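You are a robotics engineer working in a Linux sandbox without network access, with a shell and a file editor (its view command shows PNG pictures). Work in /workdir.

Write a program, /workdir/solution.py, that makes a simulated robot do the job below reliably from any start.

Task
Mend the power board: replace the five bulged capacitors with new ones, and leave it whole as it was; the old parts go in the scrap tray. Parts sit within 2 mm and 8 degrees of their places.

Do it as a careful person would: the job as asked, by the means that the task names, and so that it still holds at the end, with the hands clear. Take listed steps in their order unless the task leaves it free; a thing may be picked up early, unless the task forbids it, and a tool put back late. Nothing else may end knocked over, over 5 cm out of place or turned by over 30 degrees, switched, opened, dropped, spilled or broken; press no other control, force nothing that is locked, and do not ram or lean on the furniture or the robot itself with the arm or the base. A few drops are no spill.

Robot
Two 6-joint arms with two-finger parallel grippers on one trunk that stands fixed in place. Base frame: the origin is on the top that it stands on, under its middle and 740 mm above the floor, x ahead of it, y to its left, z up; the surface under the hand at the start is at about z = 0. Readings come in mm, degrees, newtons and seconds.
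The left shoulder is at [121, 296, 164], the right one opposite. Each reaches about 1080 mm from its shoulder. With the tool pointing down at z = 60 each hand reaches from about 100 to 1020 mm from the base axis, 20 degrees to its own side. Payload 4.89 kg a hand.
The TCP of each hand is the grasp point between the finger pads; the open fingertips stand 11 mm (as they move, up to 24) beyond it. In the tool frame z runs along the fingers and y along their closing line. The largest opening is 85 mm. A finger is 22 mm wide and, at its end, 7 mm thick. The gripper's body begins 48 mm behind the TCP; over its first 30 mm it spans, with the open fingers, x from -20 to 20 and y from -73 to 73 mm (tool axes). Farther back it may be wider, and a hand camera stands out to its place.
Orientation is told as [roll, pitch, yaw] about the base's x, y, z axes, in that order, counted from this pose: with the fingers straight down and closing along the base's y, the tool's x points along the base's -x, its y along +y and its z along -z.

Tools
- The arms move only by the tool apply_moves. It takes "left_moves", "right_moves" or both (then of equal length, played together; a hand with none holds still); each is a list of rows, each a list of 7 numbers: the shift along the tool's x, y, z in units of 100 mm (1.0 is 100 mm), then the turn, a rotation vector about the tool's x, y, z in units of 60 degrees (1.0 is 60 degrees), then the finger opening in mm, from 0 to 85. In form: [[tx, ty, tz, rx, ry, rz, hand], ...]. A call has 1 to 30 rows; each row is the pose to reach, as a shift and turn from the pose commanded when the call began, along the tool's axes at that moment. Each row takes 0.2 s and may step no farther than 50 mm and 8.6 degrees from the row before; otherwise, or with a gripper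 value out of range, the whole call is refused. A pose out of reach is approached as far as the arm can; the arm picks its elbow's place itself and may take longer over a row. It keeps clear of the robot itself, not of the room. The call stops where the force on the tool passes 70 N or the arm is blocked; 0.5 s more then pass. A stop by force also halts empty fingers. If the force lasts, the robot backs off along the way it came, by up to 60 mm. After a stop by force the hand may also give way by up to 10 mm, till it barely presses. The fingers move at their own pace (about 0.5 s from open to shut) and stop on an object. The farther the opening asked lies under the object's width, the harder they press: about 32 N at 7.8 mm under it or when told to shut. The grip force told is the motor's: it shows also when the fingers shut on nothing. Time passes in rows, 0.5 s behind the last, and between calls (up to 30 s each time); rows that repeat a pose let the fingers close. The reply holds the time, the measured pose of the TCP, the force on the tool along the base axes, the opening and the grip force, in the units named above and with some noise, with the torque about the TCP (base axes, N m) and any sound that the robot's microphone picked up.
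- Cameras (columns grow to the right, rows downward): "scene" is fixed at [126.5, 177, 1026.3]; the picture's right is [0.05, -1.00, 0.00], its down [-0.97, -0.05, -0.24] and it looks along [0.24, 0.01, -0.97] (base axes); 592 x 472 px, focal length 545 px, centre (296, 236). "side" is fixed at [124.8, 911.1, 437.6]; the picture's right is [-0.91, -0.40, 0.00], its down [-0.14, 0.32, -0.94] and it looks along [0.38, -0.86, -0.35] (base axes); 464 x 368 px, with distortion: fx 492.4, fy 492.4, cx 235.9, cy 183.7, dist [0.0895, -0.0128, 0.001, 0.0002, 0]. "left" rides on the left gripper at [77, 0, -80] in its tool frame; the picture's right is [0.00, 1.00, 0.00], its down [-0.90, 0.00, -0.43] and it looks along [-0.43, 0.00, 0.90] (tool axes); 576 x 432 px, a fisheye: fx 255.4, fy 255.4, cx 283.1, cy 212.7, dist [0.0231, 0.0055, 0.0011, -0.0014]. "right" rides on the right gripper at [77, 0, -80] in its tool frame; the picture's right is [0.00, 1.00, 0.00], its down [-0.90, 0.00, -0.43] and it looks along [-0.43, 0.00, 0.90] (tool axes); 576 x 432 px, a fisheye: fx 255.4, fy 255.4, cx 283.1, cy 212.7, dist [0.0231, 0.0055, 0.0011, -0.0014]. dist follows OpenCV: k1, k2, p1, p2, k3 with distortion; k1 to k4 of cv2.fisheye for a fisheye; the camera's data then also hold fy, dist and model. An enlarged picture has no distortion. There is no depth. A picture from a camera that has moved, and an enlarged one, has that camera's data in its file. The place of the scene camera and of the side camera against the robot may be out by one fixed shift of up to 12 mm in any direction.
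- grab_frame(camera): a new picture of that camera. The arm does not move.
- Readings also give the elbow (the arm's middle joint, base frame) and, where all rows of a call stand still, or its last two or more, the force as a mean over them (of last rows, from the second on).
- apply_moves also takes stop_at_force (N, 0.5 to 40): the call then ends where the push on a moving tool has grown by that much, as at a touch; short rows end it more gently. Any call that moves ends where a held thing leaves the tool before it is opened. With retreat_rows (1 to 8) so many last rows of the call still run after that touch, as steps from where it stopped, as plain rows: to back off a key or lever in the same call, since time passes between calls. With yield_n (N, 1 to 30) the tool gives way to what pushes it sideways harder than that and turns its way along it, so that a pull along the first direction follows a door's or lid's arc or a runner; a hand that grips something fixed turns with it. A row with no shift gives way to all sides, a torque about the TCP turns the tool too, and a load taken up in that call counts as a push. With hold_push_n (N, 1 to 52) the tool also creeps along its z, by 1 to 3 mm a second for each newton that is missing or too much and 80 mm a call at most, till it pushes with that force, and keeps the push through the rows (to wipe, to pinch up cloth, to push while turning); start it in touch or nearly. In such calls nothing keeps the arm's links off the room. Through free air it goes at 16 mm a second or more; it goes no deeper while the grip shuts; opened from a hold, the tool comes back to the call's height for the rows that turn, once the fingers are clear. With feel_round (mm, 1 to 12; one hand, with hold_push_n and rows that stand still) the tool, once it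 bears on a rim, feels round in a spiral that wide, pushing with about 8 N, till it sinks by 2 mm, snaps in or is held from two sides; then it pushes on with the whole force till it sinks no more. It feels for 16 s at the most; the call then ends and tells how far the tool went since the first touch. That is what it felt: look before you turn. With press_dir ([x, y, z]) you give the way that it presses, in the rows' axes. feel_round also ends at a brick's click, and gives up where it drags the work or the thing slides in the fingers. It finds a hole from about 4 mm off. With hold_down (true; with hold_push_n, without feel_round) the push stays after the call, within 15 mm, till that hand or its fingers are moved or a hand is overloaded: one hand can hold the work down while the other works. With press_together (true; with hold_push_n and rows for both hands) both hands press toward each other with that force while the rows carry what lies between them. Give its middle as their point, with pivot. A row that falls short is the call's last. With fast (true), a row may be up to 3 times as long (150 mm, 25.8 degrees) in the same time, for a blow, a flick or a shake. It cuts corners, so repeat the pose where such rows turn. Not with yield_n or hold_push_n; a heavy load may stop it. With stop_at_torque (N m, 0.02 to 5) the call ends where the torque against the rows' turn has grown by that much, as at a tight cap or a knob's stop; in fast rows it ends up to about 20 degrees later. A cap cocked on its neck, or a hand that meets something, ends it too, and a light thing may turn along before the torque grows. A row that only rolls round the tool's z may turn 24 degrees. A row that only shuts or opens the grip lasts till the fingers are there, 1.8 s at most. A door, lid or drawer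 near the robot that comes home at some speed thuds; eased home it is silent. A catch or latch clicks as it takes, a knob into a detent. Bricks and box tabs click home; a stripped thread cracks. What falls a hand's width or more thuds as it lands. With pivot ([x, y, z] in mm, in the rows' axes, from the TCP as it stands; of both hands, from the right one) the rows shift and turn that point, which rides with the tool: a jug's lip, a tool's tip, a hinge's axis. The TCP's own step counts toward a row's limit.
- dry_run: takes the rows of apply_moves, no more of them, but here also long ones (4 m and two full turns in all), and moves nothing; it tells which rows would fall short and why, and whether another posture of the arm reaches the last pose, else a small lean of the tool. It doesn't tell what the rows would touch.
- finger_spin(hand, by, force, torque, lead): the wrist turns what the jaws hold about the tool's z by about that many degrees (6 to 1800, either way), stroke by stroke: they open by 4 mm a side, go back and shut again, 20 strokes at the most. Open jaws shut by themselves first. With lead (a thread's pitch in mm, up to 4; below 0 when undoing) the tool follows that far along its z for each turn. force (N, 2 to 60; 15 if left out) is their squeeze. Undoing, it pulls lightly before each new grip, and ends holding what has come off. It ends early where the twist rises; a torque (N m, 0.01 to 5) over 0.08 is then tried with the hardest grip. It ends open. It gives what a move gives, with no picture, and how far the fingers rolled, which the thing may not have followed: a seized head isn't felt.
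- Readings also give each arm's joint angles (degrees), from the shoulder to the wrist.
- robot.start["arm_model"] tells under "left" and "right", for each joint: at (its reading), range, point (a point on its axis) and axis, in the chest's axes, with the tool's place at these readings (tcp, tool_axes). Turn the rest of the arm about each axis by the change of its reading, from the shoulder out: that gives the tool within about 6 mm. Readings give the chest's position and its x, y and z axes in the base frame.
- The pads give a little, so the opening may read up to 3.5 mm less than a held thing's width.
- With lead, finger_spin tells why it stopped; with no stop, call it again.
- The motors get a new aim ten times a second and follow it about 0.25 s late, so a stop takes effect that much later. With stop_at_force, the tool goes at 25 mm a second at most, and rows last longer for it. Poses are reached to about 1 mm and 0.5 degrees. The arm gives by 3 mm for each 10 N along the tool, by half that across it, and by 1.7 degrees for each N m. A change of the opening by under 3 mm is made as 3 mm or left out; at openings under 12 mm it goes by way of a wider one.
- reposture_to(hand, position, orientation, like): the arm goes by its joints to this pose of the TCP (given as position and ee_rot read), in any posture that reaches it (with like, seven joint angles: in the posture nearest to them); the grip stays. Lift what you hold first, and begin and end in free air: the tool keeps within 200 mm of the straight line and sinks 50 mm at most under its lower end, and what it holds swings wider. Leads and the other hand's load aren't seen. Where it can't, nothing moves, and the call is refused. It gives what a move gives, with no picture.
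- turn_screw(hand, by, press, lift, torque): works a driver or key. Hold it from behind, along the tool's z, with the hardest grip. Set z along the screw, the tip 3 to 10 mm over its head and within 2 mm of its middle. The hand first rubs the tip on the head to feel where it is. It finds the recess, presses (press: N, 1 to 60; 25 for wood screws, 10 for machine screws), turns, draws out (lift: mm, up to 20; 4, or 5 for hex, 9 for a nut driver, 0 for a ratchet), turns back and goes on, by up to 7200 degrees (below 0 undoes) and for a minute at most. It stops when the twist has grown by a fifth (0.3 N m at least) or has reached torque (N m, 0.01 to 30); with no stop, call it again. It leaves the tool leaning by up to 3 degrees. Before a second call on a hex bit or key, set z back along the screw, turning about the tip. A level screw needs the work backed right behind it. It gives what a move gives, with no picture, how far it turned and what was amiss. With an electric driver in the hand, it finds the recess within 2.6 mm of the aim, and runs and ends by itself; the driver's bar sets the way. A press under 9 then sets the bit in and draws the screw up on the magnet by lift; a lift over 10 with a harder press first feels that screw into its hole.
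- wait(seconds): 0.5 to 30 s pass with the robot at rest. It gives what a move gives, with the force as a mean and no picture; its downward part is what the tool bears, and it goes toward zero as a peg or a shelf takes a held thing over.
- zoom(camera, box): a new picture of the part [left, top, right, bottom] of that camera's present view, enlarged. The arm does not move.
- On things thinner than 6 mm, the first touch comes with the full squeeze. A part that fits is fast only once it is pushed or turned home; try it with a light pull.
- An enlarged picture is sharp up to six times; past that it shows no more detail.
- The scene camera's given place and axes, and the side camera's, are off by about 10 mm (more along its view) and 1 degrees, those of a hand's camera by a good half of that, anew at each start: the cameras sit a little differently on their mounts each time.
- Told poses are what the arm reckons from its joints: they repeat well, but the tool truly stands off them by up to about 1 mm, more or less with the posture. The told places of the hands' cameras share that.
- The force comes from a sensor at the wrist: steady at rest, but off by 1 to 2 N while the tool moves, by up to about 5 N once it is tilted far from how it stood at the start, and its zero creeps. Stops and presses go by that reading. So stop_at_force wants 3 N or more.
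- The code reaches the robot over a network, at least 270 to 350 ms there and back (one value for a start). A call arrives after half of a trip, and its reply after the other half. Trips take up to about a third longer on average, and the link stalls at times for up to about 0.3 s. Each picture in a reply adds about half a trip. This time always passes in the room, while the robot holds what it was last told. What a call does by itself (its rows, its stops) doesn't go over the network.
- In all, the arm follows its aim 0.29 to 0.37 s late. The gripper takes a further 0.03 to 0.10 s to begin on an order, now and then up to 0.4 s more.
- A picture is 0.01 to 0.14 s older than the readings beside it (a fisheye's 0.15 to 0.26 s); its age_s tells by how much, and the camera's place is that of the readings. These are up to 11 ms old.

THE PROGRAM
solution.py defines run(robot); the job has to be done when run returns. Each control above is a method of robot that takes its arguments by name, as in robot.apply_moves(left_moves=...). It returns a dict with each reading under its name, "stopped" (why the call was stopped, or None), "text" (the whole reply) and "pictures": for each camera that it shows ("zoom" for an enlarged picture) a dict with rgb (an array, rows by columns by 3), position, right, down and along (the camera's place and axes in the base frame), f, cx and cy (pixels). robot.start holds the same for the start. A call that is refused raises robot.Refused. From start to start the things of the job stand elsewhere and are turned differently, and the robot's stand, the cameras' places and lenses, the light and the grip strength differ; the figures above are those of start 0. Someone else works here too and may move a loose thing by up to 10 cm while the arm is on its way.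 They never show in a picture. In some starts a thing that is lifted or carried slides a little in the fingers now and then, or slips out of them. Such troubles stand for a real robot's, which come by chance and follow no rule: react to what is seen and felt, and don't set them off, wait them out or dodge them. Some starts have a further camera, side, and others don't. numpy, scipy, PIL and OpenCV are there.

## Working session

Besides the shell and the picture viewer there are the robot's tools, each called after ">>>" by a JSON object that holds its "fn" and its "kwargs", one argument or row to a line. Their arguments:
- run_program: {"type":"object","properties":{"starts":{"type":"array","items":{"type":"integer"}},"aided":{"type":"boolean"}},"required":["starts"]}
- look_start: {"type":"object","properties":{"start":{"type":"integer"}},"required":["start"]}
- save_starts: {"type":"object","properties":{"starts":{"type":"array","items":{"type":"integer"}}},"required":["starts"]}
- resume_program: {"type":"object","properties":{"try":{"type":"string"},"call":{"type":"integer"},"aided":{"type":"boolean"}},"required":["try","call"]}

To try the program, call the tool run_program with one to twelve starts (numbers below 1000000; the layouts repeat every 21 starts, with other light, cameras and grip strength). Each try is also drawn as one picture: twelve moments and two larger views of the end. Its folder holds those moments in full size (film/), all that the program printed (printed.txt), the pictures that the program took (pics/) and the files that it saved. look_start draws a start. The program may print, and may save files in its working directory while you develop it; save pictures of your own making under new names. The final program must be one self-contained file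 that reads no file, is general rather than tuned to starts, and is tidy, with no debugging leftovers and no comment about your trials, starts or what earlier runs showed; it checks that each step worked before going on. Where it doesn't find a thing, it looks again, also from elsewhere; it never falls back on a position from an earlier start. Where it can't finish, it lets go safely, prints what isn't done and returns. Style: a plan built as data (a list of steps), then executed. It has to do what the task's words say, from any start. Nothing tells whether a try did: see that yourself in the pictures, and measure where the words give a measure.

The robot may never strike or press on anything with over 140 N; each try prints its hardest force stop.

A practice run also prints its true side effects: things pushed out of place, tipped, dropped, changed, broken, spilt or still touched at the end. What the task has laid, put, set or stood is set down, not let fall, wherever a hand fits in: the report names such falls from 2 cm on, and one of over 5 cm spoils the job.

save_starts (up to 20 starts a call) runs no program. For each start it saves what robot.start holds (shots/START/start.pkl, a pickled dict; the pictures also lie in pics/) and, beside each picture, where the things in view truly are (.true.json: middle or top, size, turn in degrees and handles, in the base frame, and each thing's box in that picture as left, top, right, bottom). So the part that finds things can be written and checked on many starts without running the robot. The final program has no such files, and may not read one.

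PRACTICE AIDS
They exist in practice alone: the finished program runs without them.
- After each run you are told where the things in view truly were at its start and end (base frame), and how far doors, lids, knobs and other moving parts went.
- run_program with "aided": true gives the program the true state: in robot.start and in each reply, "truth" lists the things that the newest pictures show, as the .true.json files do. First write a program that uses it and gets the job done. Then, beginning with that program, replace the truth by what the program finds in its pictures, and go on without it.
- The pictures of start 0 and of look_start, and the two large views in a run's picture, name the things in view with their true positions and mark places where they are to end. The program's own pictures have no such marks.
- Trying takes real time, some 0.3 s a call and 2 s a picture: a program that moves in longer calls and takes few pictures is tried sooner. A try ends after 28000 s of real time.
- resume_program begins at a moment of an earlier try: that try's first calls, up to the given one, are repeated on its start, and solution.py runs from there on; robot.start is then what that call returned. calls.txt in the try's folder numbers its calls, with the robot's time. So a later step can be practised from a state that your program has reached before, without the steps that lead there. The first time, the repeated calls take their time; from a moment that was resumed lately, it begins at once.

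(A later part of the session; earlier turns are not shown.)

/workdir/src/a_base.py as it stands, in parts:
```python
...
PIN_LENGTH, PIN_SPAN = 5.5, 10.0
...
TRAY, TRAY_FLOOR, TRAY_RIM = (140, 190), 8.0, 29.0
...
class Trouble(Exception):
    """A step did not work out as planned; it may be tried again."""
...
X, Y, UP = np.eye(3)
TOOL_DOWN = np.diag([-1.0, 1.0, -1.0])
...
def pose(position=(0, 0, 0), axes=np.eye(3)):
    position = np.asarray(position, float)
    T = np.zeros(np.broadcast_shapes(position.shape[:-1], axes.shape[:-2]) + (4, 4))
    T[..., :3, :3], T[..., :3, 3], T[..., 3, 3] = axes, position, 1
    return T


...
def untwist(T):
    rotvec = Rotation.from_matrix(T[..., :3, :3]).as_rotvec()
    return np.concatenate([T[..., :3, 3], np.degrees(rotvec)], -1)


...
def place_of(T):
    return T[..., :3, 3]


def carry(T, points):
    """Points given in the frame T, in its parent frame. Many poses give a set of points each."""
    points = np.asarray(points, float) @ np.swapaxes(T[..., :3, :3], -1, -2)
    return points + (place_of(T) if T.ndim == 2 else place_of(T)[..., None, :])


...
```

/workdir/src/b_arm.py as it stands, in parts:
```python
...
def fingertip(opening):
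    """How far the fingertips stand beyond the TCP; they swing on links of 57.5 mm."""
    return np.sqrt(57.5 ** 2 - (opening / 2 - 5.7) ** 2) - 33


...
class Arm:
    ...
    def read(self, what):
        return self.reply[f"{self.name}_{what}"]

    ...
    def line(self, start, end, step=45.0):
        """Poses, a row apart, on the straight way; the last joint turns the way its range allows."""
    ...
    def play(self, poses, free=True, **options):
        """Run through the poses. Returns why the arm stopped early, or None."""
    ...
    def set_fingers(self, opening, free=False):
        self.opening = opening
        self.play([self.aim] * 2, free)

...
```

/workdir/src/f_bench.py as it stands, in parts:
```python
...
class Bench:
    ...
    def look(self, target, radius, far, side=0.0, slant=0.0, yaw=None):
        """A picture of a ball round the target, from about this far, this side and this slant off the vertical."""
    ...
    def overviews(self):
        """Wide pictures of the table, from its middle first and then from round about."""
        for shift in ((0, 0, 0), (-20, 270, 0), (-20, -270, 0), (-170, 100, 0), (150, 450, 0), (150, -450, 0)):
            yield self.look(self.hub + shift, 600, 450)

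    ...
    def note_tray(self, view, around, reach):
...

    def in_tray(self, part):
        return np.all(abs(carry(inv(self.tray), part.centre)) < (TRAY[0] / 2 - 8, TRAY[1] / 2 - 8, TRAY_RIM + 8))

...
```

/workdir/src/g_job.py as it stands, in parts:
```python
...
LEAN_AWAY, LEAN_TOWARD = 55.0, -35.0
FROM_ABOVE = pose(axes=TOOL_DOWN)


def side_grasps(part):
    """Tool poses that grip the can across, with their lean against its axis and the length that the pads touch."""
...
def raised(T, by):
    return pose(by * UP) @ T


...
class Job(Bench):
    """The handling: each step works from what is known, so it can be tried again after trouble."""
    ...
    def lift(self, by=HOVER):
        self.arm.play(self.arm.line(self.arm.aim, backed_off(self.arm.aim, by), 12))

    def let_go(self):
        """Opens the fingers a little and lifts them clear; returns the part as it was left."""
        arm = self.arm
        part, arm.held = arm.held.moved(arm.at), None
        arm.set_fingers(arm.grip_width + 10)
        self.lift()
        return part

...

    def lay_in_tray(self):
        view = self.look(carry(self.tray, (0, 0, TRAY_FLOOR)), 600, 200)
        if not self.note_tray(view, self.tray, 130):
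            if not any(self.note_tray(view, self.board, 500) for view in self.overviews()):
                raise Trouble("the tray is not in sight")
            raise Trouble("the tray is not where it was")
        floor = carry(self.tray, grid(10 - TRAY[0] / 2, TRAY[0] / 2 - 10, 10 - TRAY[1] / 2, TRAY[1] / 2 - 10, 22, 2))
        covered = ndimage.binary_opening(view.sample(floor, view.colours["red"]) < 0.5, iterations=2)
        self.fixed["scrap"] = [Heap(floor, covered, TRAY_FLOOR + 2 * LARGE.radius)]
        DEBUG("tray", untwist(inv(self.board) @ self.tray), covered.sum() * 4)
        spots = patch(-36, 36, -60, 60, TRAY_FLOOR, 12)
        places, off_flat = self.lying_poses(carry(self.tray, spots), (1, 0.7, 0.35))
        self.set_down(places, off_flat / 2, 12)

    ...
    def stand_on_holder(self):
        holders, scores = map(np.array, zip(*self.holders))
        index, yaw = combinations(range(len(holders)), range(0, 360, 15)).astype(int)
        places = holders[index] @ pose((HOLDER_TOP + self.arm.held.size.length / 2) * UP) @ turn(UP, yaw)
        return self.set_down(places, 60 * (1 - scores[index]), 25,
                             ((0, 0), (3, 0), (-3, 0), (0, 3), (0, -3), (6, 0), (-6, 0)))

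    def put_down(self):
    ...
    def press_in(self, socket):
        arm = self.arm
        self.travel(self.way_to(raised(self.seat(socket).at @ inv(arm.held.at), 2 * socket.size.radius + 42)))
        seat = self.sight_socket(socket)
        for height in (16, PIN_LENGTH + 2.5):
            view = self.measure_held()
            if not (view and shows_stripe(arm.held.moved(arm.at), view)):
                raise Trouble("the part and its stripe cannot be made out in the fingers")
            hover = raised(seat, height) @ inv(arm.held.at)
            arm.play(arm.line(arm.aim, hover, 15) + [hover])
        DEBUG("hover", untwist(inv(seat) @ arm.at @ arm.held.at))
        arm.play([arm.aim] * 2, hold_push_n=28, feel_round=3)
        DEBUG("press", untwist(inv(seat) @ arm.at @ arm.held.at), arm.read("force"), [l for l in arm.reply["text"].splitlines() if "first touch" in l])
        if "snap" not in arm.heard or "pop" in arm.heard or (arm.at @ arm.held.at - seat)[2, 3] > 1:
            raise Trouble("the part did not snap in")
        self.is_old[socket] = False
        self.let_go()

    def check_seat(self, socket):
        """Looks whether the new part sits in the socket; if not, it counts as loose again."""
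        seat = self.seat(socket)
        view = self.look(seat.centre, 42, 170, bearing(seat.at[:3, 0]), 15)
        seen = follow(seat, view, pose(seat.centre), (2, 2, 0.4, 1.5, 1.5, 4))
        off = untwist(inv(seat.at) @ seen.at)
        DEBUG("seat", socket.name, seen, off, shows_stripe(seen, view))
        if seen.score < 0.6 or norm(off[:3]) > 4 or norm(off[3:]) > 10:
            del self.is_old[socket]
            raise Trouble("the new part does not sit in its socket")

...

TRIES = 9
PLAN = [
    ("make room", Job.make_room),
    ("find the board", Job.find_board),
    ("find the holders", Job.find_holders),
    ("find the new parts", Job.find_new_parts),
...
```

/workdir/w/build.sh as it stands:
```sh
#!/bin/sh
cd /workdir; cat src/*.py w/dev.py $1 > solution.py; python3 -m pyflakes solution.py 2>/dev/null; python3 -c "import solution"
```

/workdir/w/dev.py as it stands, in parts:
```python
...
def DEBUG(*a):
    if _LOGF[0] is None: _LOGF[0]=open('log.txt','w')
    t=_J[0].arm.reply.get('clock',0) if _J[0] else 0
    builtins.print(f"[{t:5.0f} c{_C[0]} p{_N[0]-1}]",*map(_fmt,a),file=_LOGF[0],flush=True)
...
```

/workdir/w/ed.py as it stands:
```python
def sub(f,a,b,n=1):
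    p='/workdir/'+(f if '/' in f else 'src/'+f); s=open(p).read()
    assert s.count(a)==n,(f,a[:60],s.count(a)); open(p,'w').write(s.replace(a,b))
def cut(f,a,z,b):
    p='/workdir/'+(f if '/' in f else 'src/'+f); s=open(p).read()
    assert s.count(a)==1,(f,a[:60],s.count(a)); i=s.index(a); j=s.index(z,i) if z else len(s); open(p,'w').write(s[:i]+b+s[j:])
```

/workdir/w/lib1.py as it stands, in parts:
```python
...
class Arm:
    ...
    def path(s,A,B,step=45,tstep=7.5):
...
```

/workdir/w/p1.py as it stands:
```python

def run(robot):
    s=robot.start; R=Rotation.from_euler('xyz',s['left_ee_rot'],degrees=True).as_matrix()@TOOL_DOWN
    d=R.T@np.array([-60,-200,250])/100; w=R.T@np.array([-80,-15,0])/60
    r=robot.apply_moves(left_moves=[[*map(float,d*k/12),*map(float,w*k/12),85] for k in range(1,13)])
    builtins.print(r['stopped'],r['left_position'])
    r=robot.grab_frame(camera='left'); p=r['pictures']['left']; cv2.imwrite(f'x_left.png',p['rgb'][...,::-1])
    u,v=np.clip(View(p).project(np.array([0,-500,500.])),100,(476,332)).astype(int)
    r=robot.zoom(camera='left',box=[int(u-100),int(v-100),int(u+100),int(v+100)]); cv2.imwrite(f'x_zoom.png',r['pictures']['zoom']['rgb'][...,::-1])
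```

>>> {"fn": "run_program", "kwargs": {
  "starts": [3,8,15,16],
  "aided": true
}}

```text
start 3: the program ran to its end; ended at 698 s after 390 calls; force stops 0; side effects: none; picture: runs/018_start3/film.png
truly, at the start (base frame, mm): new capacitor middle [513.0, -23.0, 15.0], turned 0.0 degrees; new capacitor middle [288.0, 202.0, 22.0], turned -7.0 degrees; new capacitor middle [259.0, 121.0, 15.0], turned 142.0 degrees; new capacitor middle [238.0, 243.0, 15.0], turned 101.0 degrees; new capacitor middle [295.0, 282.0, 15.0], turned -4.0 degrees; bulged capacitor middle [382.0, 8.0, 35.0], turned -90.0 degrees; bulged capacitor middle [322.0, 8.0, 35.0], turned -90.0 degrees; bulged capacitor middle [390.0, -52.0, 30.0], turned -90.0 degrees; bulged capacitor middle [342.0, -52.0, 30.0], turned -90.0 degrees; bulged capacitor middle [312.0, -98.0, 30.0], turned -90.0 degrees; scrap top [350.0, -236.0, 8.0], turned -90.0 degrees; recap leaflet middle [625.0, -28.0, 133.0], turned -89.0 degrees; scrap tray middle [350.0, -236.0, 17.0], turned -90.0 degrees; microfibre cloth middle [335.0, 462.0, 15.0], its own corners [[419.0, 430.0, 9.0], [357.0, 485.0, 1.0], [215.0, 510.0, 1.0], [357.0, 359.0, 1.0]], 26% lying open; power board middle [350.0, -14.0, 37.0], turned -90.0 degrees
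truly, at the end (base frame, mm): new capacitor middle [322.0, 8.0, 35.0], turned -90.0 degrees; new capacitor middle [382.0, 8.0, 35.0], turned -90.0 degrees; new capacitor middle [342.0, -52.0, 30.0], turned -90.0 degrees; new capacitor middle [390.0, -52.0, 30.0], turned -90.0 degrees; new capacitor middle [312.0, -98.0, 30.0], turned -90.0 degrees; bulged capacitor middle [304.0, -276.0, 23.0], turned 91.0 degrees; bulged capacitor middle [413.0, -248.0, 23.0], turned 2.0 degrees; bulged capacitor middle [363.0, -259.0, 19.0], turned -180.0 degrees; bulged capacitor middle [363.0, -213.0, 19.0], turned -179.0 degrees; bulged capacitor middle [306.0, -225.0, 19.0], turned -121.0 degrees; scrap top [352.0, -238.0, 8.0], turned -89.0 degrees; power board middle [350.0, -14.0, 37.0], turned -90.0 degrees; recap kit mat middle [350.0, -14.0, 6.0], turned -90.0 degrees; recap leaflet middle [625.0, -28.0, 133.0], turned -89.0 degrees; scrap tray middle [352.0, -238.0, 17.0], turned -89.0 degrees
All five capacitors are replaced.
END clock 698.1 cpu 62 calls 390 pics 94

start 8: the program ran to its end; ended at 679 s after 367 calls; force stops 0; side effects: none; picture: runs/018_start8/film.png
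truly, at the start (base frame, mm): new capacitor middle [427.0, 236.0, 19.0], turned -23.0 degrees; new capacitor middle [398.0, 411.0, 23.0], turned 106.0 degrees; new capacitor middle [135.0, 265.0, 11.0], turned 118.0 degrees; new capacitor middle [232.0, 454.0, 11.0], turned -68.0 degrees; new capacitor middle [186.0, 298.0, 15.0], turned 32.0 degrees; bulged capacitor middle [332.0, 108.0, 35.0], turned -90.0 degrees; bulged capacitor middle [272.0, 108.0, 35.0], turned -90.0 degrees; bulged capacitor middle [340.0, 48.0, 30.0], turned -90.0 degrees; bulged capacitor middle [292.0, 48.0, 30.0], turned -90.0 degrees; bulged capacitor middle [262.0, 2.0, 30.0], turned -90.0 degrees; scrap top [300.0, -136.0, 8.0], turned -90.0 degrees; microfibre cloth middle [285.0, 562.0, 15.0], its own corners [[369.0, 530.0, 9.0], [307.0, 585.0, 1.0], [165.0, 610.0, 1.0], [307.0, 459.0, 1.0]], 26% lying open; recap leaflet middle [573.0, 71.0, 133.0], turned -90.0 degrees; power board middle [300.0, 86.0, 37.0], turned -90.0 degrees; recap kit mat middle [300.0, 86.0, 6.0], turned -90.0 degrees; scrap tray middle [300.0, -136.0, 17.0], turned -90.0 degrees
truly, at the end (base frame, mm): new capacitor middle [272.0, 108.0, 35.0], turned -90.0 degrees; new capacitor middle [332.0, 108.0, 35.0], turned -90.0 degrees; new capacitor middle [340.0, 48.0, 30.0], turned -90.0 degrees; new capacitor middle [262.0, 2.0, 30.0], turned -90.0 degrees; new capacitor middle [292.0, 48.0, 30.0], turned -90.0 degrees; bulged capacitor middle [360.0, -158.0, 23.0], turned 89.0 degrees; bulged capacitor middle [310.0, -161.0, 23.0], turned -31.0 degrees; bulged capacitor middle [249.0, -160.0, 19.0], turned -32.0 degrees; bulged capacitor middle [335.0, -115.0, 19.0], turned 0.0 degrees; bulged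 capacitor middle [276.0, -114.0, 19.0], turned -149.0 degrees; scrap top [300.0, -136.0, 8.0], turned -90.0 degrees; power board middle [300.0, 86.0, 37.0], turned -90.0 degrees; recap kit mat middle [300.0, 86.0, 6.0], turned -90.0 degrees; recap leaflet middle [573.0, 71.0, 133.0], turned -90.0 degrees; scrap tray middle [300.0, -136.0, 17.0], turned -90.0 degrees
All five capacitors are replaced.
END clock 679.2 cpu 63 calls 367 pics 85

start 15: the program ran to its end; ended at 718 s after 400 calls; force stops 0; side effects: none; picture: runs/018_start15/film.png
truly, at the start (base frame, mm): new capacitor middle [462.0, 146.0, 22.0], turned -5.0 degrees; new capacitor middle [355.0, 388.0, 19.0], turned -175.0 degrees; new capacitor middle [421.0, 357.0, 15.0], turned 70.0 degrees; new capacitor middle [190.0, 433.0, 11.0], turned -7.0 degrees; new capacitor middle [285.0, 320.0, 22.0], turned 180.0 degrees; bulged capacitor middle [332.0, 108.0, 35.0], turned -90.0 degrees; bulged capacitor middle [272.0, 108.0, 35.0], turned -90.0 degrees; bulged capacitor middle [340.0, 48.0, 30.0], turned -90.0 degrees; bulged capacitor middle [292.0, 48.0, 30.0], turned -90.0 degrees; bulged capacitor middle [262.0, 2.0, 30.0], turned -90.0 degrees; scrap top [300.0, -136.0, 8.0], turned -90.0 degrees; recap leaflet middle [576.0, 97.0, 133.0], turned -89.0 degrees; power board middle [300.0, 86.0, 37.0], turned -90.0 degrees; microfibre cloth middle [285.0, 562.0, 15.0], its own corners [[369.0, 530.0, 9.0], [307.0, 585.0, 1.0], [165.0, 610.0, 1.0], [306.0, 459.0, 1.0]], 26% lying open; recap kit mat middle [300.0, 86.0, 6.0], turned -90.0 degrees; scrap tray middle [300.0, -136.0, 17.0], turned -90.0 degrees
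truly, at the end (base frame, mm): new capacitor middle [332.0, 109.0, 35.0], turned -90.0 degrees; new capacitor middle [272.0, 108.0, 35.0], turned -90.0 degrees; new capacitor middle [292.0, 48.0, 30.0], turned -90.0 degrees; new capacitor middle [263.0, 2.0, 30.0], turned -90.0 degrees; new capacitor middle [340.0, 48.0, 30.0], turned -90.0 degrees; bulged capacitor middle [351.0, -156.0, 23.0], turned 60.0 degrees; bulged capacitor middle [254.0, -161.0, 23.0], turned -30.0 degrees; bulged capacitor middle [255.0, -111.0, 19.0], turned -121.0 degrees; bulged capacitor middle [348.0, -107.0, 19.0], turned -121.0 degrees; bulged capacitor middle [299.0, -135.0, 19.0], turned -90.0 degrees; scrap top [300.0, -136.0, 8.0], turned -90.0 degrees; power board middle [300.0, 86.0, 37.0], turned -90.0 degrees; recap kit mat middle [300.0, 86.0, 6.0], turned -90.0 degrees; recap leaflet middle [576.0, 97.0, 133.0], turned -89.0 degrees; scrap tray middle [300.0, -136.0, 17.0], turned -90.0 degrees
All five capacitors are replaced.
END clock 717.4 cpu 71 calls 400 pics 98

start 16: the program crashed; ended at 99 s after 60 calls; force stops 0; side effects: rc old4 is still touched; picture: runs/018_start16/film.png
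truly, at the start (base frame, mm): new capacitor middle [415.0, 119.0, 26.0], turned -177.0 degrees; new capacitor middle [426.0, 192.0, 19.0], turned 173.0 degrees; new capacitor middle [247.0, 108.0, 15.0], turned -95.0 degrees; new capacitor middle [257.0, 138.0, 18.0], turned -122.0 degrees; new capacitor middle [296.0, 105.0, 15.0], turned 15.0 degrees; bulged capacitor middle [382.0, -92.0, 35.0], turned -90.0 degrees; bulged capacitor middle [322.0, -92.0, 35.0], turned -90.0 degrees; bulged capacitor middle [390.0, -152.0, 30.0], turned -90.0 degrees; bulged capacitor middle [342.0, -152.0, 30.0], turned -90.0 degrees; bulged capacitor middle [312.0, -198.0, 30.0], turned -90.0 degrees; scrap top [350.0, -336.0, 8.0], turned -90.0 degrees; recap leaflet middle [620.0, -19.0, 133.0], turned -89.0 degrees; power board middle [350.0, -114.0, 37.0], turned -90.0 degrees; recap kit mat middle [350.0, -114.0, 6.0], turned -90.0 degrees; scrap tray middle [350.0, -336.0, 17.0], turned -90.0 degrees
truly, at the end (base frame, mm): new capacitor middle [415.0, 119.0, 26.0], turned -177.0 degrees; new capacitor middle [426.0, 192.0, 19.0], turned 173.0 degrees; new capacitor middle [247.0, 108.0, 15.0], turned -81.0 degrees; new capacitor middle [257.0, 138.0, 18.0], turned -122.0 degrees; new capacitor middle [296.0, 105.0, 15.0], turned 15.0 degrees; bulged capacitor middle [382.0, -92.0, 35.0], turned -90.0 degrees; bulged capacitor middle [322.0, -92.0, 35.0], turned -90.0 degrees; bulged capacitor middle [390.0, -152.0, 30.0], turned -90.0 degrees; bulged capacitor middle [342.0, -152.0, 30.0], turned -90.0 degrees; bulged capacitor middle [312.0, -198.0, 56.0], turned -90.0 degrees; scrap top [350.0, -336.0, 8.0], turned -90.0 degrees; recap kit mat middle [350.0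, -114.0, 6.0], turned -90.0 degrees; power board middle [350.0, -114.0, 37.0], turned -90.0 degrees; scrap tray middle [350.0, -336.0, 17.0], turned -90.0 degrees; recap leaflet middle [620.0, -19.0, 133.0], turned -89.0 degrees
END clock 98.8 cpu 15 calls 60 pics 18
Traceback (most recent call last):
  File "solution.py", line 1592, in run
    try: _run(_Rob(robot))
         ~~~~^^^^^^^^^^^^^
  File "solution.py", line 1529, in run
    if not job.attempt(*step):
           ~~~~~~~~~~~^^^^^^^
  File "solution.py", line 1501, in attempt
    step(self, *arguments)
    ~~~~^^^^^^^^^^^^^^^^^^
  File "solution.py", line 1587, in _to2
    return _to(self,socket)
  File "solution.py", line 1398, in take_out
    self.lay_in_tray()
    ~~~~~~~~~~~~~~~~^^
  File "solution.py", line 1348, in lay_in_tray
    view = self.look(carry(self.tray, (0, 0, TRAY_FLOOR)), 600, 200)
                     ~~~~~^^^^^^^^^^^^^^^^^^^^^^^^^^^^^^^
  File "solution.py", line 142, in carry
    points = np.asarray(points, float) @ np.swapaxes(T[..., :3, :3], -1, -2)
                                                     ~^^^^^^^^^^^^^
TypeError: 'NoneType' object is not subscriptable
```

```bash
cd /workdir && cat > w/sum.sh <<'E'
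#!/bin/sh
# short digest of a dev log
for d in "$@"; do echo "== $d"; grep -E "PRINT|found|press |seat |stopped|leant|short|take <new|walls|holders \[" runs/$d/log.txt | grep -v -e "it sank and bears" -e "take <new.*lean 0.00" | sed -e 's/opening//; s/ \+/ /g; s/the force on the tool changed.*/force/' | cut -c1-${W:-170}; done
E
sh w/sum.sh 018_start3 018_start8 018_start15 018_start16
```

```text
== 018_start3
[ 16 c7 p0] walls 744.00 -652.00
[ 35 c19 p4] walls 732.00 -624.00
[ 40 c23 p6] holders [[-176.32 53.47 1. ] [-176.06 -26.12 1. ] [-250.89 68.27 1. ] [-251.06 -60.66 0.83] [-251.22 3.75 1. ]]
[ 56 c35 p10] found <new large [289. 204.9 22.9] tilt 76.0 hd 83 sc 0.92> <new small [240.5 241.4 14.3] tilt 90.2 hd -65 sc 0.95> [(0.92, 'l'), (0.95, 's')]
[ 69 c44 p13] found <new small [293.6 282.5 14.6] tilt 91.6 hd 161 sc 0.93> <new small [240.3 241.3 14.5] tilt 90.2 hd -65 sc 0.85> [(0.93, 's'), (0.85, 's')]
[ 82 c53 p16] found <new small [262.1 120.3 14.3] tilt 90.2 hd -19 sc 0.89> [(0.89, 's')]
[ 94 c62 p19] found <new large [514.4 -20.4 15.3] tilt 91.2 hd 90 sc 0.88> [(0.88, 'l')]
[ 259 c159 p38] found <old large [ 413.4 -245.6 22.4] tilt 90.2 hd 91 sc 0.88> <old small [ 364. -210.3 18.5] tilt 89.8 hd 90 sc 0.81> <old small [ 364.3 -256.1 18.5] til
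[ 272 c168 p41] found <old large [ 307.2 -275.9 22.9] tilt 89.1 hd 1 sc 0.85> <old small [ 305. -223.4 18.6] tilt 90.6 hd 149 sc 0.87> <old small [ 364.1 -210.5 18.6] til
[ 272 c169 p41] take <new large [289. 204.9 23.4] tilt 76.0 hd 83 sc 0.92> cost 35.19 42.00 slant 31.00 lean 45.00 roll -0.00 refused 0
[ 298 c179 p43] stopped: force
[ 301 c181 p43] stopped: force
[ 360 c211 p51] press [-1.96 0.43 -0.95 -0.01 -0.09 0.32] [0.6, 1.4, 2.5] ['the right tool went since the first touch: [-1.2, -2.2, -6.0]']
[ 366 c216 p52] seat C1 <new large [383.2 7.8 37.8] tilt 1.0 hd 93 sc 0.87> [-0.39 -0.18 -0.3 -0.03 0.99 0.26] True
[ 366 c217 p52] take <new large [514.4 -20.4 15.4] tilt 91.2 hd 90 sc 0.88> cost 67.80 57.50 slant 1.20 lean 90.00 roll -0.02 refused 0
[ 384 c227 p54] stopped: force
[ 390 c231 p55] take <new large [462. 135.6 18.9] tilt 90.2 hd 90 sc 0.96> cost 35.13 42.00 slant 35.17 lean 55.00 roll -0.00 refused 0
[ 450 c258 p62] press [-1.16 0.01 -0.75 0.07 0.19 0.1 ] [0.4, 0.6, 1.8] ['the right tool went since the first touch: [0.0, -1.1, -5.4]']
[ 456 c263 p63] seat C2 <new large [323.2 8.4 37.6] tilt 0.9 hd 98 sc 0.90> [ 0.16 -0.16 -0.4 -0.11 0.91 0.18] True
[ 456 c264 p63] take <new small [240.3 241.3 15. ] tilt 90.2 hd -65 sc 0.85> cost 40.82 34.00 slant 35.22 lean 55.00 roll -0.00 refused 0
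[ 519 c291 p70] press [ 0.15 -0.25 -1.36 -0. 0.28 0.35] [1.3, 0.5, 1.4] ['the right tool went since the first touch: [-0.5, 0.0, -5.4]']
[ 524 c296 p71] seat C3 <new small [391.4 -51.9 32.7] tilt 1.4 hd 172 sc 0.93> [-0.55 0.01 -0.39 0.17 1.37 -0.02] True
[ 524 c297 p71] take <new small [262.1 120.3 15. ] tilt 90.2 hd -19 sc 0.89> cost 56.15 34.00 slant 0.19 lean 90.00 roll 0.00 refused 0
[ 541 c307 p73] stopped: force
[ 547 c311 p74] take <new small [241.9 155.5 14.3] tilt 90.5 hd 0 sc 0.93> cost 42.99 34.00 slant 35.52 lean 55.00 roll -0.00 refused 0
[ 610 c338 p81] press [-0.11 -0.02 -1.71 0.08 0.06 -0.05] [0.7, 0.3, 1.6] ['the right tool went since the first touch: [-0.3, 0.0, -5.7]']
[ 616 c343 p82] seat C4 <new small [343.2 -51.9 32.6] tilt 1.4 hd 173 sc 0.90> [-0.36 0.12 -0.43 0.16 1.38 0.04] True
[ 616 c344 p82] take <new small [293.6 282.5 15.4] tilt 91.6 hd 161 sc 0.93> cost 57.52 34.00 slant 21.60 lean 70.00 roll -0.00 refused 0
[ 639 c358 p85] take <new small [262. 175.8 14.5] tilt 90.4 hd 150 sc 0.91> cost 37.75 34.00 slant 35.44 lean 55.00 roll -0.00 refused 0
[ 690 c384 p92] press [-0.62 -0.41 -1.48 -0.21 -0.31 -0.14] [0.9, -0.1, 1.5] ['the right tool went since the first touch: [0.7, 0.0, -5.5]']
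[ 695 c389 p93] seat C5 <new small [313.6 -97.7 32.6] tilt 1.5 hd 176 sc 0.89> [-0.83 0.04 -0.42 0.08 1.43 -0.24] True
[ 698 c390 p93] PRINT All five capacitors are replaced.
[ 698 c390 p93] PRINT END clock 698.10 cpu 62 calls 390 pics 94
== 018_start8
[ 11 c6 p0] walls 688.00 -536.00
[ 28 c18 p4] walls 688.00 -528.00
[ 35 c22 p6] holders [[-176.48 53.2 1. ] [-251.17 3.59 1. ] [-251.01 68.05 1. ] [-177.01 -26.39 1. ] [-251.29 -60.71 1. ]]
[ 53 c34 p10] found <new large [428.1 237.6 17.9] tilt 90.6 hd 67 sc 0.85> [(0.85, 'l')]
[ 68 c46 p14] found <new small [132.7 263.4 9.6] tilt 89.4 hd -153 sc 0.90> <new small [184.5 295. 14.2] tilt 89.4 hd -145 sc 0.84> [(0.9, 's'), (0.84, 's')]
[ 80 c55 p17] found <new small [234.3 454.4 10.2] tilt 90.6 hd 22 sc 0.86> [(0.86, 's')]
[ 116 c70 p22] found <new large [396.8 410.7 25.2] tilt 6.4 hd -167 sc 0.86> [(0.86, 'l')]
[ 172 c102 p28] stopped: force
[ 203 c119 p31] stopped: force
[ 232 c136 p34] stopped: force
[ 265 c153 p37] stopped: force
[ 287 c167 p41] found <old large [ 311.3 -159.8 22. ] tilt 90.1 hd 59 sc 0.88> <old large [ 363.1 -160.5 22.7] tilt 89.7 hd -1 sc 0.88> <old small [ 275. -112.9 18.3] til
[ 329 c180 p45] press [ 0.76 1.33 -2.47 -1.23 0.8 -0.25] [0.7, 0.7, 1.9] ['the right tool went since the first touch: [-1.3, 0.5, -7.2]']
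[ 335 c185 p46] seat C1 <new large [331.6 106.7 37.6] tilt 0.8 hd 109 sc 0.89> [-0.15 0.48 -0.05 -0.29 0.8 0.18] True
[ 335 c186 p46] take <new large [428.1 237.6 19. ] tilt 90.6 hd 67 sc 0.85> cost 55.70 42.00 slant 0.63 lean 90.00 roll -0.00 refused 0
[ 357 c200 p49] take <new large [411.1 232.5 18. ] tilt 90.3 hd 90 sc 0.91> cost 34.04 42.00 slant 35.32 lean 55.00 roll -0.00 refused 0
[ 409 c226 p56] press [ 0.92 1.21 -1.72 -0.45 -0.32 0.07] [-0.2, 0.4, 2.6] ['the right tool went since the first touch: [-0.4, 0.1, -6.2]']
[ 414 c231 p57] seat C2 <new large [272.1 106.6 37.4] tilt 0.9 hd 105 sc 0.88> [-0.9 -0.02 -0.26 -0.25 0.91 0.25] True
[ 414 c232 p57] right hand would fall short: row 20 (row 20: the arm would meet the robot's body; short by 9.0 mm and 0.0 degrees; no clear posture reaches the last pose 
[ 414 c233 p57] take <new small [132.7 263.4 11.1] tilt 89.4 hd -153 sc 0.90> cost 54.46 34.00 slant 35.67 lean 55.00 roll -0.17 refused 1
[ 437 c243 p59] stopped: force
[ 440 c245 p59] stopped: force
[ 443 c247 p59] stopped: force
[ 446 c249 p59] stopped: force
[ 450 c251 p59] stopped: force
[ 494 c269 p64] press [-0.22 0.33 -2.52 0.39 0.18 -0.48] [1.5, 0.8, 2.4] ['the right tool went since the first touch: [-0.1, 0.3, -6.8]']
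[ 500 c274 p65] seat C3 <new small [340.1 46.7 32.2] tilt 1.4 hd -179 sc 0.92> [-0.71 0.05 -0.33 0.01 1.42 -0.26] True
[ 500 c275 p65] take <new small [184.5 295. 15. ] tilt 89.4 hd -145 sc 0.84> cost 51.32 34.00 slant 35.60 lean 55.00 roll -0.17 refused 0
[ 517 c285 p67] stopped: force
[ 521 c287 p67] stopped: force
[ 524 c289 p67] stopped: force
[ 527 c291 p67] stopped: force
[ 567 c309 p72] press [ 0.36 0.04 -2.95 -0.26 1.41 -0.22] [1.4, 1.5, 1.0] ['the right tool went since the first touch: [-1.0, -0.3, -7.5]']
[ 573 c314 p73] seat C4 <new small [291.8 47.3 32.2] tilt 1.4 hd -179 sc 0.87> [-0.42 0.08 -0.37 0.01 1.46 -0.23] True
[ 573 c315 p73] take <new small [234.3 454.4 11.2] tilt 90.6 hd 22 sc 0.86> cost 71.66 40.50 slant 15.01 lean 90.00 roll -0.01 refused 0
[ 595 c329 p76] take <new small [210.1 278. 14.3] tilt 89.9 hd 29 sc 0.81> cost 44.48 34.00 slant 34.89 lean 55.00 roll 0.00 refused 0
[ 622 c340 p78] stopped: force
[ 625 c342 p78] stopped: force
[ 628 c344 p78] stopped: force
[ 671 c361 p83] press [-0.04 0.24 -1.83 0.26 -0.34 -0.29] [1.3, 0.3, 1.3] ['the right tool went since the first touch: [-0.2, 0.0, -6.8]']
[ 676 c366 p84] seat C5 <new small [262. 1.3 32.3] tilt 1.4 hd -180 sc 0.88> [-1.11 0.32 -0.29 0.03 1.47 -0.24] True
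[ 679 c367 p84] PRINT All five capacitors are replaced.
[ 679 c367 p84] PRINT END clock 679.20 cpu 63 calls 367 pics 85
== 018_start15
[ 11 c6 p0] walls 672.00 -516.00
[ 29 c18 p4] walls 684.00 -528.00
[ 35 c22 p6] holders [[-176.88 53.48 1. ] [-251.04 -61.08 1. ] [-176.93 -26. 1. ] [-251.39 68.13 1. ] [-251.12 3.54 0.87]]
[ 51 c34 p10] found <new large [356.1 389.9 18.4] tilt 90.6 hd 95 sc 0.97> [(0.97, 'l')]
[ 63 c43 p13] found <new small [422.9 359.3 14.4] tilt 90.7 hd 77 sc 0.91> [(0.91, 's'), (0.35, 's'), (0.28, 's')]
[ 76 c52 p16] found <new small [288.2 319.3 21.7] tilt 90.3 hd 3 sc 0.95> [(0.95, 's')]
[ 88 c61 p19] found <new large [464.5 144.6 22.5] tilt 55.3 hd -8 sc 0.89> [(0.89, 'l')]
[ 103 c73 p23] found <new small [187.6 433.2 9.2] tilt 87.6 hd 173 sc 0.94> [(0.94, 's')]
[ 272 c170 p42] found <old large [ 353.5 -158.6 22.1] tilt 90.2 hd -30 sc 0.86> <old small [ 350.8 -109. 18.7] tilt 90.3 hd -31 sc 0.82> <old small [ 302.7 -136.1 19. ] t
[ 293 c179 p45] found <old large [ 255.7 -159.9 22.7] tilt 91.0 hd 60 sc 0.97> <old small [ 258. -113. 18.8] tilt 91.0 hd -31 sc 0.86> <old small [ 302.6 -136. 18.9] tilt
[ 293 c180 p45] take <new large [464.5 144.6 23.7] tilt 55.3 hd -8 sc 0.89> cost 55.23 42.00 slant 0.34 lean 55.00 roll -0.00 refused 0
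[ 320 c194 p48] take <new large [211.9 254.8 17.9] tilt 90.6 hd -0 sc 0.93> cost 37.24 42.00 slant 35.55 lean 55.00 roll -0.00 refused 0
[ 388 c222 p55] press [ -0.25 1.51 -19.79 -0.26 0.77 0.01] [-0.4, -0.1, 2.7] ['the right tool went since the first touch: [-1.9, -0.1, -24.5]']
[ 393 c227 p56] seat C1 <new large [333. 107.4 37.6] tilt 1.0 hd 85 sc 0.89> [-0.01 -0.26 -0.35 0.05 1.02 0.15] True
[ 393 c228 p56] take <new large [356.1 389.9 18.4] tilt 90.6 hd 95 sc 0.97> cost 55.51 42.00 slant 0.59 lean 90.00 roll 0.00 refused 0
[ 415 c242 p59] take <new large [413.3 233.6 18.2] tilt 90.5 hd 90 sc 0.95> cost 34.12 42.00 slant 35.47 lean 55.00 roll 0.00 refused 0
[ 470 c268 p66] press [ -0.37 1.3 -19.75 0.46 -1.47 -1.12] [-2.3, 1.3, 2.6] ['the right tool went since the first touch: [-0.2, -1.1, -23.7]']
[ 476 c273 p67] seat C2 <new large [272.9 106.9 37.7] tilt 1.0 hd 92 sc 0.90> [-0.48 -0.18 -0.38 -0.07 0.98 0.28] True
[ 476 c274 p67] take <new small [288.2 319.3 22.1] tilt 90.3 hd 3 sc 0.95> cost 42.98 34.00 slant 35.35 lean 55.00 roll -0.00 refused 0
[ 538 c301 p74] press [-0.35 0.18 -9.44 -0.03 0.2 -0.13] [-1.0, 0.2, 2.6] ['the right tool went since the first touch: [0.1, 0.0, -13.5]']
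[ 543 c306 p75] seat C3 <new small [341. 47.5 32.5] tilt 1.3 hd 178 sc 0.94> [-0.31 -0.05 -0.45 0.05 1.39 -0.09] True
[ 543 c307 p75] take <new small [422.9 359.3 15.1] tilt 90.7 hd 77 sc 0.91> cost 56.70 34.00 slant 0.67 lean 90.00 roll 0.00 refused 0
[ 560 c317 p77] stopped: force
[ 566 c321 p78] take <new small [412.1 291.9 14.7] tilt 90.1 hd 120 sc 0.93> cost 41.60 34.00 slant 35.09 lean 55.00 roll -0.00 refused 0
[ 622 c347 p85] press [ -0.34 0.01 -10.32 -0.27 -0.01 0.04] [-1.0, -1.2, 2.7] ['the right tool went since the first touch: [0.1, -0.4, -14.3]']
[ 628 c352 p86] seat C4 <new small [293. 47.4 32.6] tilt 1.4 hd 176 sc 0.92> [-0.25 -0.02 -0.41 0.11 1.43 -0.17] True
[ 628 c353 p86] take <new small [187.6 433.2 11.2] tilt 87.6 hd 173 sc 0.94> cost 60.36 34.00 slant 22.44 lean 110.00 roll 0.00 refused 0
[ 656 c368 p89] take <new small [193.4 252.1 14.4] tilt 89.3 hd -180 sc 0.94> cost 42.79 34.00 slant 34.27 lean 55.00 roll -0.00 refused 0
[ 709 c394 p96] press [-1.1 0.35 -9.82 0.04 -0.25 0.08] [-1.8, -0.7, 2.2] ['the right tool went since the first touch: [0.7, -0.2, -13.6]']
[ 715 c399 p97] seat C5 <new small [263.6 1.4 32.6] tilt 1.5 hd 175 sc 0.92> [-0.86 -0. -0.38 0.13 1.5 -0.19] True
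[ 717 c400 p97] PRINT All five capacitors are replaced.
[ 717 c400 p97] PRINT END clock 717.40 cpu 71 calls 400 pics 98
== 018_start16
[ 15 c7 p0] walls 736.00 -448.00
[ 35 c19 p4] walls 732.00 -456.00
[ 42 c23 p6] holders [[-175.84 53.46 1. ] [-175.35 -26.01 1. ] [-250.12 3.49 0.99] [-249.62 -61.38 0.96] [-275.91 66.61 0.58]]
[ 56 c35 p10] found <new large [414. 121.7 25.1] tilt 90.2 hd 93 sc 0.99> [(0.99, 'l'), (0.39, 'l'), (0.33, 's')]
[ 70 c44 p13] found <new large [424.8 194.1 17.1] tilt 90.7 hd 84 sc 0.94> [(0.94, 'l')]
[ 82 c53 p16] found <new small [292.1 105. 14.1] tilt 90.5 hd -175 sc 0.89> <new small [248.1 108.1 13.8] tilt 90.3 hd 16 sc 0.86> <new small [257.5 136.3 17.9] tilt 73.8
[ 99 c60 p17] PRINT END clock 98.80 cpu 15 calls 60 pics 18
```

```bash
cd /workdir && grep -h -m1 grip runs/0{09,11,18}_start*/log.txt | cut -c1-60; sed -n '/c233 /,/c258 /p;/c275 /,/c297 /p' runs/018_start8/log.txt | grep -v stopped| cut -c1-170; grep -E "down|tray" runs/018_start3/log.txt | head -21 | grep -v STEP | cut -c1-170; grep -E " down" runs/018_start{8,15}/log.txt | cut -c24-100 | awk '{printf "%s; ", $0}' | sed 's/\[ *[0-9]* c[0-9]* p[0-9]*\] down//g'; python3 - <<'E'
import cv2,numpy as np
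cv2.imwrite('w/t.png',np.hstack([cv2.imread(f'runs/018_start{i}/d000_overviews.png') for i in (16,8)]))
E
```

```text
[  108 c76 p23] grip 21.60 22.00 44.80 [-0.9, -2.1, -0.1]
[  100 c67 p20] grip 21.50 22.00 26.10 [0.9, 1.6, 2.1]
[  115 c76 p23] grip 21.60 22.00 27.10 [-0.4, 0.5, 1.6]
[  171 c114 p34] grip 21.50 22.00 44.20 [-1.7, 3.8, 0.2]
[  114 c78 p24] grip 21.60 22.00 27.80 [-2.6, 0.2, 2.2]
[   95 c58 p17] grip 21.80 22.00 25.80 [-1.1, 0.1, 3.4]
[  104 c67 p20] grip 21.60 22.00 33.80 [0.3, -1.8, 1.4]
[  128 c75 p23] grip 21.60 22.00 27.40 [-0.1, 0.4, 2.7]
[  414 c233 p57] take <new small [132.7 263.4  11.1] tilt 89.4 hd -153 sc 0.90> cost 54.46 opening 34.00 slant 35.67 lean 55.00 roll -0.17 refused 1
[  421 c235 p58] confirm <new small [132.6 263.1  11.1] tilt 90.5 hd -152 sc 0.93> [-0.04 -0.29 -0.04] 1.09
[  426 c237 p58] grip 22.00 22.00 27.50 [0.0, 0.2, 1.6]
[  428 c239 p58] set_down <new small [241.  336.2  25.6] tilt 0.1 hd -69 sc 0.93> cost 19.49 body 19.73 fingers 4.65 slant 56.17
[  435 c241 p59] held <new small [ 0.6 -1.5 24.1] tilt 124.2 hd -0 sc 0.91> [-0.7  -1.49  1.07] 0.36 [0.91 0.94]
[  439 c243 p59] down [ 0.08 -0.05  5.45] [-0.3, -0.7, 4.0]
[  442 c245 p59] down [ 2.28 -2.55  5.55] [-0.4, -0.6, 3.6]
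[  445 c247 p59] down [-1.92  2.25  5.25] [-0.4, -0.5, 3.6]
[  449 c249 p59] down [1.48 2.45 5.75] [-0.4, -0.5, 4.0]
[  452 c251 p59] down [-2.22 -2.55  0.05] [0.2, -0.8, 4.2]
[  456 c254 p60] confirm <new small [238.7 333.6  25.9] tilt 0.3 hd 64 sc 0.97> [-0.03 -0.07  0.19] 0.57
[  456 c255 p60] take <new small [238.7 333.6  25.9] tilt 0.3 hd 64 sc 0.97> cost 5.81 opening 34.00 slant 0.34 lean 0.00 roll 0.00 refused 0
[  467 c258 p61] confirm <new small [239.8 334.5  25.5] tilt 0.4 hd -173 sc 0.94> [ 1.11  0.86 -0.33] 0.61
[  500 c275 p65] take <new small [184.5 295.   15. ] tilt 89.4 hd -145 sc 0.84> cost 51.32 opening 34.00 slant 35.60 lean 55.00 roll -0.17 refused 0
[  504 c277 p66] confirm <new small [184.5 295.6  14.7] tilt 90.7 hd -145 sc 0.96> [ 0.03  0.63 -0.38] 1.38
[  508 c279 p66] grip 21.60 22.00 27.60 [0.4, 0.5, 1.3]
[  510 c281 p66] set_down <new small [241.  336.2  25.6] tilt 0.1 hd -69 sc 0.96> cost 18.67 body 19.72 fingers 4.77 slant 56.61
[  515 c283 p67] held <new small [ 3.5 -1.5 30.4] tilt 125.8 hd -0 sc 0.91> [-1.26 -1.47  2.07] 2.36 [0.83 0.91]
[  519 c285 p67] down [0.32 0.32 3.82] [-0.7, -0.8, 3.3]
[  523 c287 p67] down [ 2.22 -2.08  3.82] [0.3, -1.2, 3.3]
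[  526 c289 p67] down [-2.58  2.12  4.02] [-0.4, -0.8, 3.1]
[  530 c291 p67] down [1.52 1.92 4.02] [-0.6, -0.9, 3.3]
[  533 c293 p67] down [-1.78 -1.58 -0.88] [0.0, -1.3, 3.8]
[  536 c296 p68] confirm <new small [240.5 333.4  25.2] tilt 0.6 hd 72 sc 1.00> [ 1.24 -1.2   0.55] 0.50
[  536 c297 p68] take <new small [240.5 333.4  25.2] tilt 0.6 hd 72 sc 1.00> cost 2.15 opening 34.00 slant 0.56 lean 0.00 roll -0.00 refused 0
[  111 c72 p21] tray [222.74  -0.45  -0.     0.    -0.   179.69] 0
[  111 c73 p21] set_down <old small [ 302.2 -224.2   22.8] tilt 73.3 hd 150 sc 0.83> cost 12.24 body 11.53 fingers 5.68 slant 37.80
[  120 c77 p22] down [-0.46 -0.13 -1.33] [-1.2, 0.1, 0.3]
[  141 c89 p24] tray [223.01  -0.4   -0.     0.    -0.     0.25] 616
[  141 c90 p24] set_down <old small [ 362.1 -212.8   22.8] tilt 73.9 hd 90 sc 0.76> cost 10.30 body 14.91 fingers 5.37 slant 38.50
[  151 c94 p25] down [ 0.37  0.48 -0.94] [0.5, 0.7, 1.6]
[  172 c106 p27] tray [ 222.21    0.09   -0.      0.     -0.   -179.93] 1264
[  172 c107 p27] set_down <old small [ 362.6 -260.    22.9] tilt 73.2 hd 90 sc 0.74> cost 10.87 body 11.16 fingers 5.47 slant 37.80
[  182 c111 p28] down [-0.03 -0.59 -1.64] [0.4, 0.6, -0.1]
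[  201 c123 p30] tray [221.04   0.05  -0.    -0.     0.    -0.38] 1848
[  201 c124 p30] set_down <old large [ 410.5 -247.3   28. ] tilt 73.7 hd 90 sc 0.91> cost 19.43 body 6.20 fingers 3.48 slant 38.50
[  210 c128 p31] down [-0.25  0.03 -1.3 ] [0.7, 0.6, 0.1]
[  229 c140 p33] tray [222.77   1.95  -0.    -0.     0.    -0.26] 3196
[  229 c141 p33] set_down <old large [ 304.2 -272.2   28.2] tilt 71.5 hd 0 sc 0.82> cost 24.11 body 6.59 fingers 2.49 slant 38.50
[  240 c145 p34] down [ 0.27  0.26 -1.27] [2.2, 1.3, 0.8]
: [-0.15 -0.24 -0.94] [-0.7, -0.8, 1.7]; : [-0.23 -0.11 -0.64] [-0.8, 0.0, 0.3]; : [ 0.15 -0.26 -0.16] [-0.6, -0.8, 1.0]; : [0.21 0.18 0.56] [-1.2, -1.7, 1.1]; : [-0.18  0.26 -0.37] [0.0, -1.1, 2.2]; : [-0.31  0.31 -0.54] [-0.4, 0.2, 2.4]; : [-0.33 -0.2  -0.02] [-0.5, -1.4, 6.2]; : [ 0.08 -0.05  5.45] [-0.3, -0.7, 4.0]; : [ 2.28 -2.55  5.55] [-0.4, -0.6, 3.6]; : [-1.92  2.25  5.25] [-0.4, -0.5, 3.6]; : [1.48 2.45 5.75] [-0.4, -0.5, 4.0]; : [-2.22 -2.55  0.05] [0.2, -0.8, 4.2]; : [0.32 0.32 3.82] [-0.7, -0.8, 3.3]; : [ 2.22 -2.08  3.82] [0.3, -1.2, 3.3]; : [-2.58  2.12  4.02] [-0.4, -0.8, 3.1]; : [1.52 1.92 4.02] [-0.6, -0.9, 3.3]; : [-1.78 -1.58 -0.88] [0.0, -1.3, 3.8]; : [-0.17  0.57 -0.53] [0.7, -0.3, 1.8]; : [-0.42  0.26  3.93] [-1.0, -1.2, 1.0]; : [ 3.48 -1.04  5.13] [0.0, -1.4, 2.5]; : [-2.42  0.76 -0.07] [-1.1, -1.6, 2.6]; t: [ 0.08  0.68 -0.69] [0.3, -0.3, 1.0]; t: [-0.02  0.25 -1.03] [0.6, -0.9, 0.5]; t: [ 0.45 -0.05 -1.56] [0.4, -0.8, 0.0]; t: [-0.13 -0.05 -0.89] [-1.6, 0.1, 1.0]; t: [-0.17  0.07 -0.94] [0.8, -1.2, 3.0]; t: [ 0.12  0.48 -1.1 ] [-0.2, -0.2, 0.2]; t: [ 0.1  -0.   -1.16] [0.8, -1.0, 1.3]; t: [-0.06 -0.31 -0.66] [-1.3, -0.5, 3.8]; t: [ 0.04  0.15 -1.11] [0.8, -1.1, 1.8]; t: [ 0.2   0.48 -0.8 ] [-0.6, -1.6, 2.3]; t: [ 0.25 -0.47  0.56] [-1.3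, -0.4, 1.5]; t: [-0.19  0.23 -1.04] [0.2, -1.3, -0.6]; t: [ 0.53 -0.09 -0.6 ] [-1.4, -1.0, 2.4]; t: [-0.03 -0.05 -1.33] [0.8, -0.9, -0.3]; grep: runs/009_start*/log.txt: No such file or directory
```

View /workdir/w/t.png

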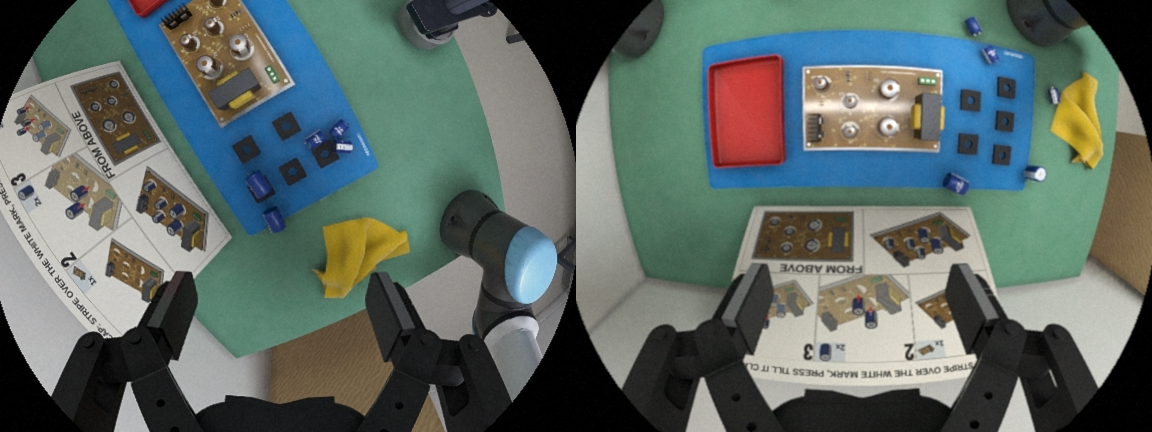

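```bash
cd /workdir && python3 - <<'E'
import sys; sys.path.insert(0,'w')
from ed import *
sub('f_bench.py','''((0, 0, 0), (-20, 270, 0), (-20, -270, 0), (-170, 100, 0), (150, 450, 0), (150, -450, 0)):
            yield self.look(self.hub + shift, 600, 450)''','''((-30, -30, 0), (-40, 270, 0), (-170, 100, 0), (-20, -270, 0), (150, 420, 0), (150, -420, 0)):
            with suppress(OutOfReach):
                yield self.look(self.hub + shift, 600, 450, yaw=0)''')
sub('f_bench.py','''    def in_tray(self''','''    def find_tray(self):
        if self.tray is None and not any(self.note_tray(view, self.board, 500) for view in self.overviews()):
            raise Trouble("the tray is not in sight")

    def in_tray(self''')
cut('g_job.py','    def lay_in_tray(self):','        floor = carry','''    def lay_in_tray(self):
        self.find_tray()
        view = self.look(carry(self.tray, (0, 0, TRAY_FLOOR)), 600, 200)
        if not self.note_tray(view, self.tray, 130):
            self.tray = None
            raise Trouble("the tray is not where it was")
''')
sub('g_job.py','''    ("find the holders"''','''    ("find the tray", Job.find_tray),
    ("find the holders"''')
sub('g_job.py','''25,
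                             ((0, 0), (3, 0), (-3, 0), (0, 3), (0, -3), (6, 0), (-6, 0)))''','''25, HOLE_SEARCH)''')
sub('g_job.py','''FROM_ABOVE = pose(axes=TOOL_DOWN)
''','''FROM_ABOVE = pose(axes=TOOL_DOWN)
# Where the pins feel for a holder's hole, one place after the other.
HOLE_SEARCH = ((0, 0), (3, 0), (-3, 0), (0, -3), (0, 3), (3, -3), (-3, -3), (-3, 3), (3, 3), (6, 0), (-6, 0))
''')
cut('g_job.py','        arm.play([arm.aim] * 2, hold_push_n=28','    def check_seat','''        arm.play([arm.aim] * 2, hold_push_n=PUSH, feel_round=3)
        DEBUG("press", untwist(inv(seat) @ arm.at @ arm.held.at), arm.heard, [l[-20:] for l in arm.reply["text"].splitlines() if "first touch" in l])
        snapped, proud = "snap" in arm.heard and "pop" not in arm.heard, (arm.at @ arm.held.at - seat)[2, 3]
        if not snapped and proud > PIN_LENGTH - 3:
            raise Trouble("the pins did not find their holes")
        self.is_old[socket] = False
        self.let_go()
        if not snapped or proud > 0.5:
            self.push_home(seat @ pose(UP * socket.size.length / 2))

    def push_home(self, lid):
        """Presses on the part's lid with the shut fingers."""
        arm = self.arm
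        touching = pose(place_of(lid) + UP * fingertip(0), arm.aim[:3, :3])
        arm.play(arm.line(arm.aim, raised(touching, 12), 15))
        arm.set_fingers(0)
        arm.play([raised(touching, 3)] * 2)
        arm.play([arm.aim] * 12, hold_push_n=30)
        snapped, proud = "snap" in arm.heard, (arm.at - touching)[2, 3]
        DEBUG("press lid", snapped, proud, arm.read("force"))
        self.lift()
        arm.set_fingers(40)
        if not snapped and proud > 1:
            raise Trouble("the part did not snap in")

''')
sub('g_job.py','TRIES = 9\n','TRIES = 9\nPUSH = 18\n')
E
echo 'PUSH=7' > w/p1.py; sh w/build.sh w/p1.py
```

```text
(no output)
```

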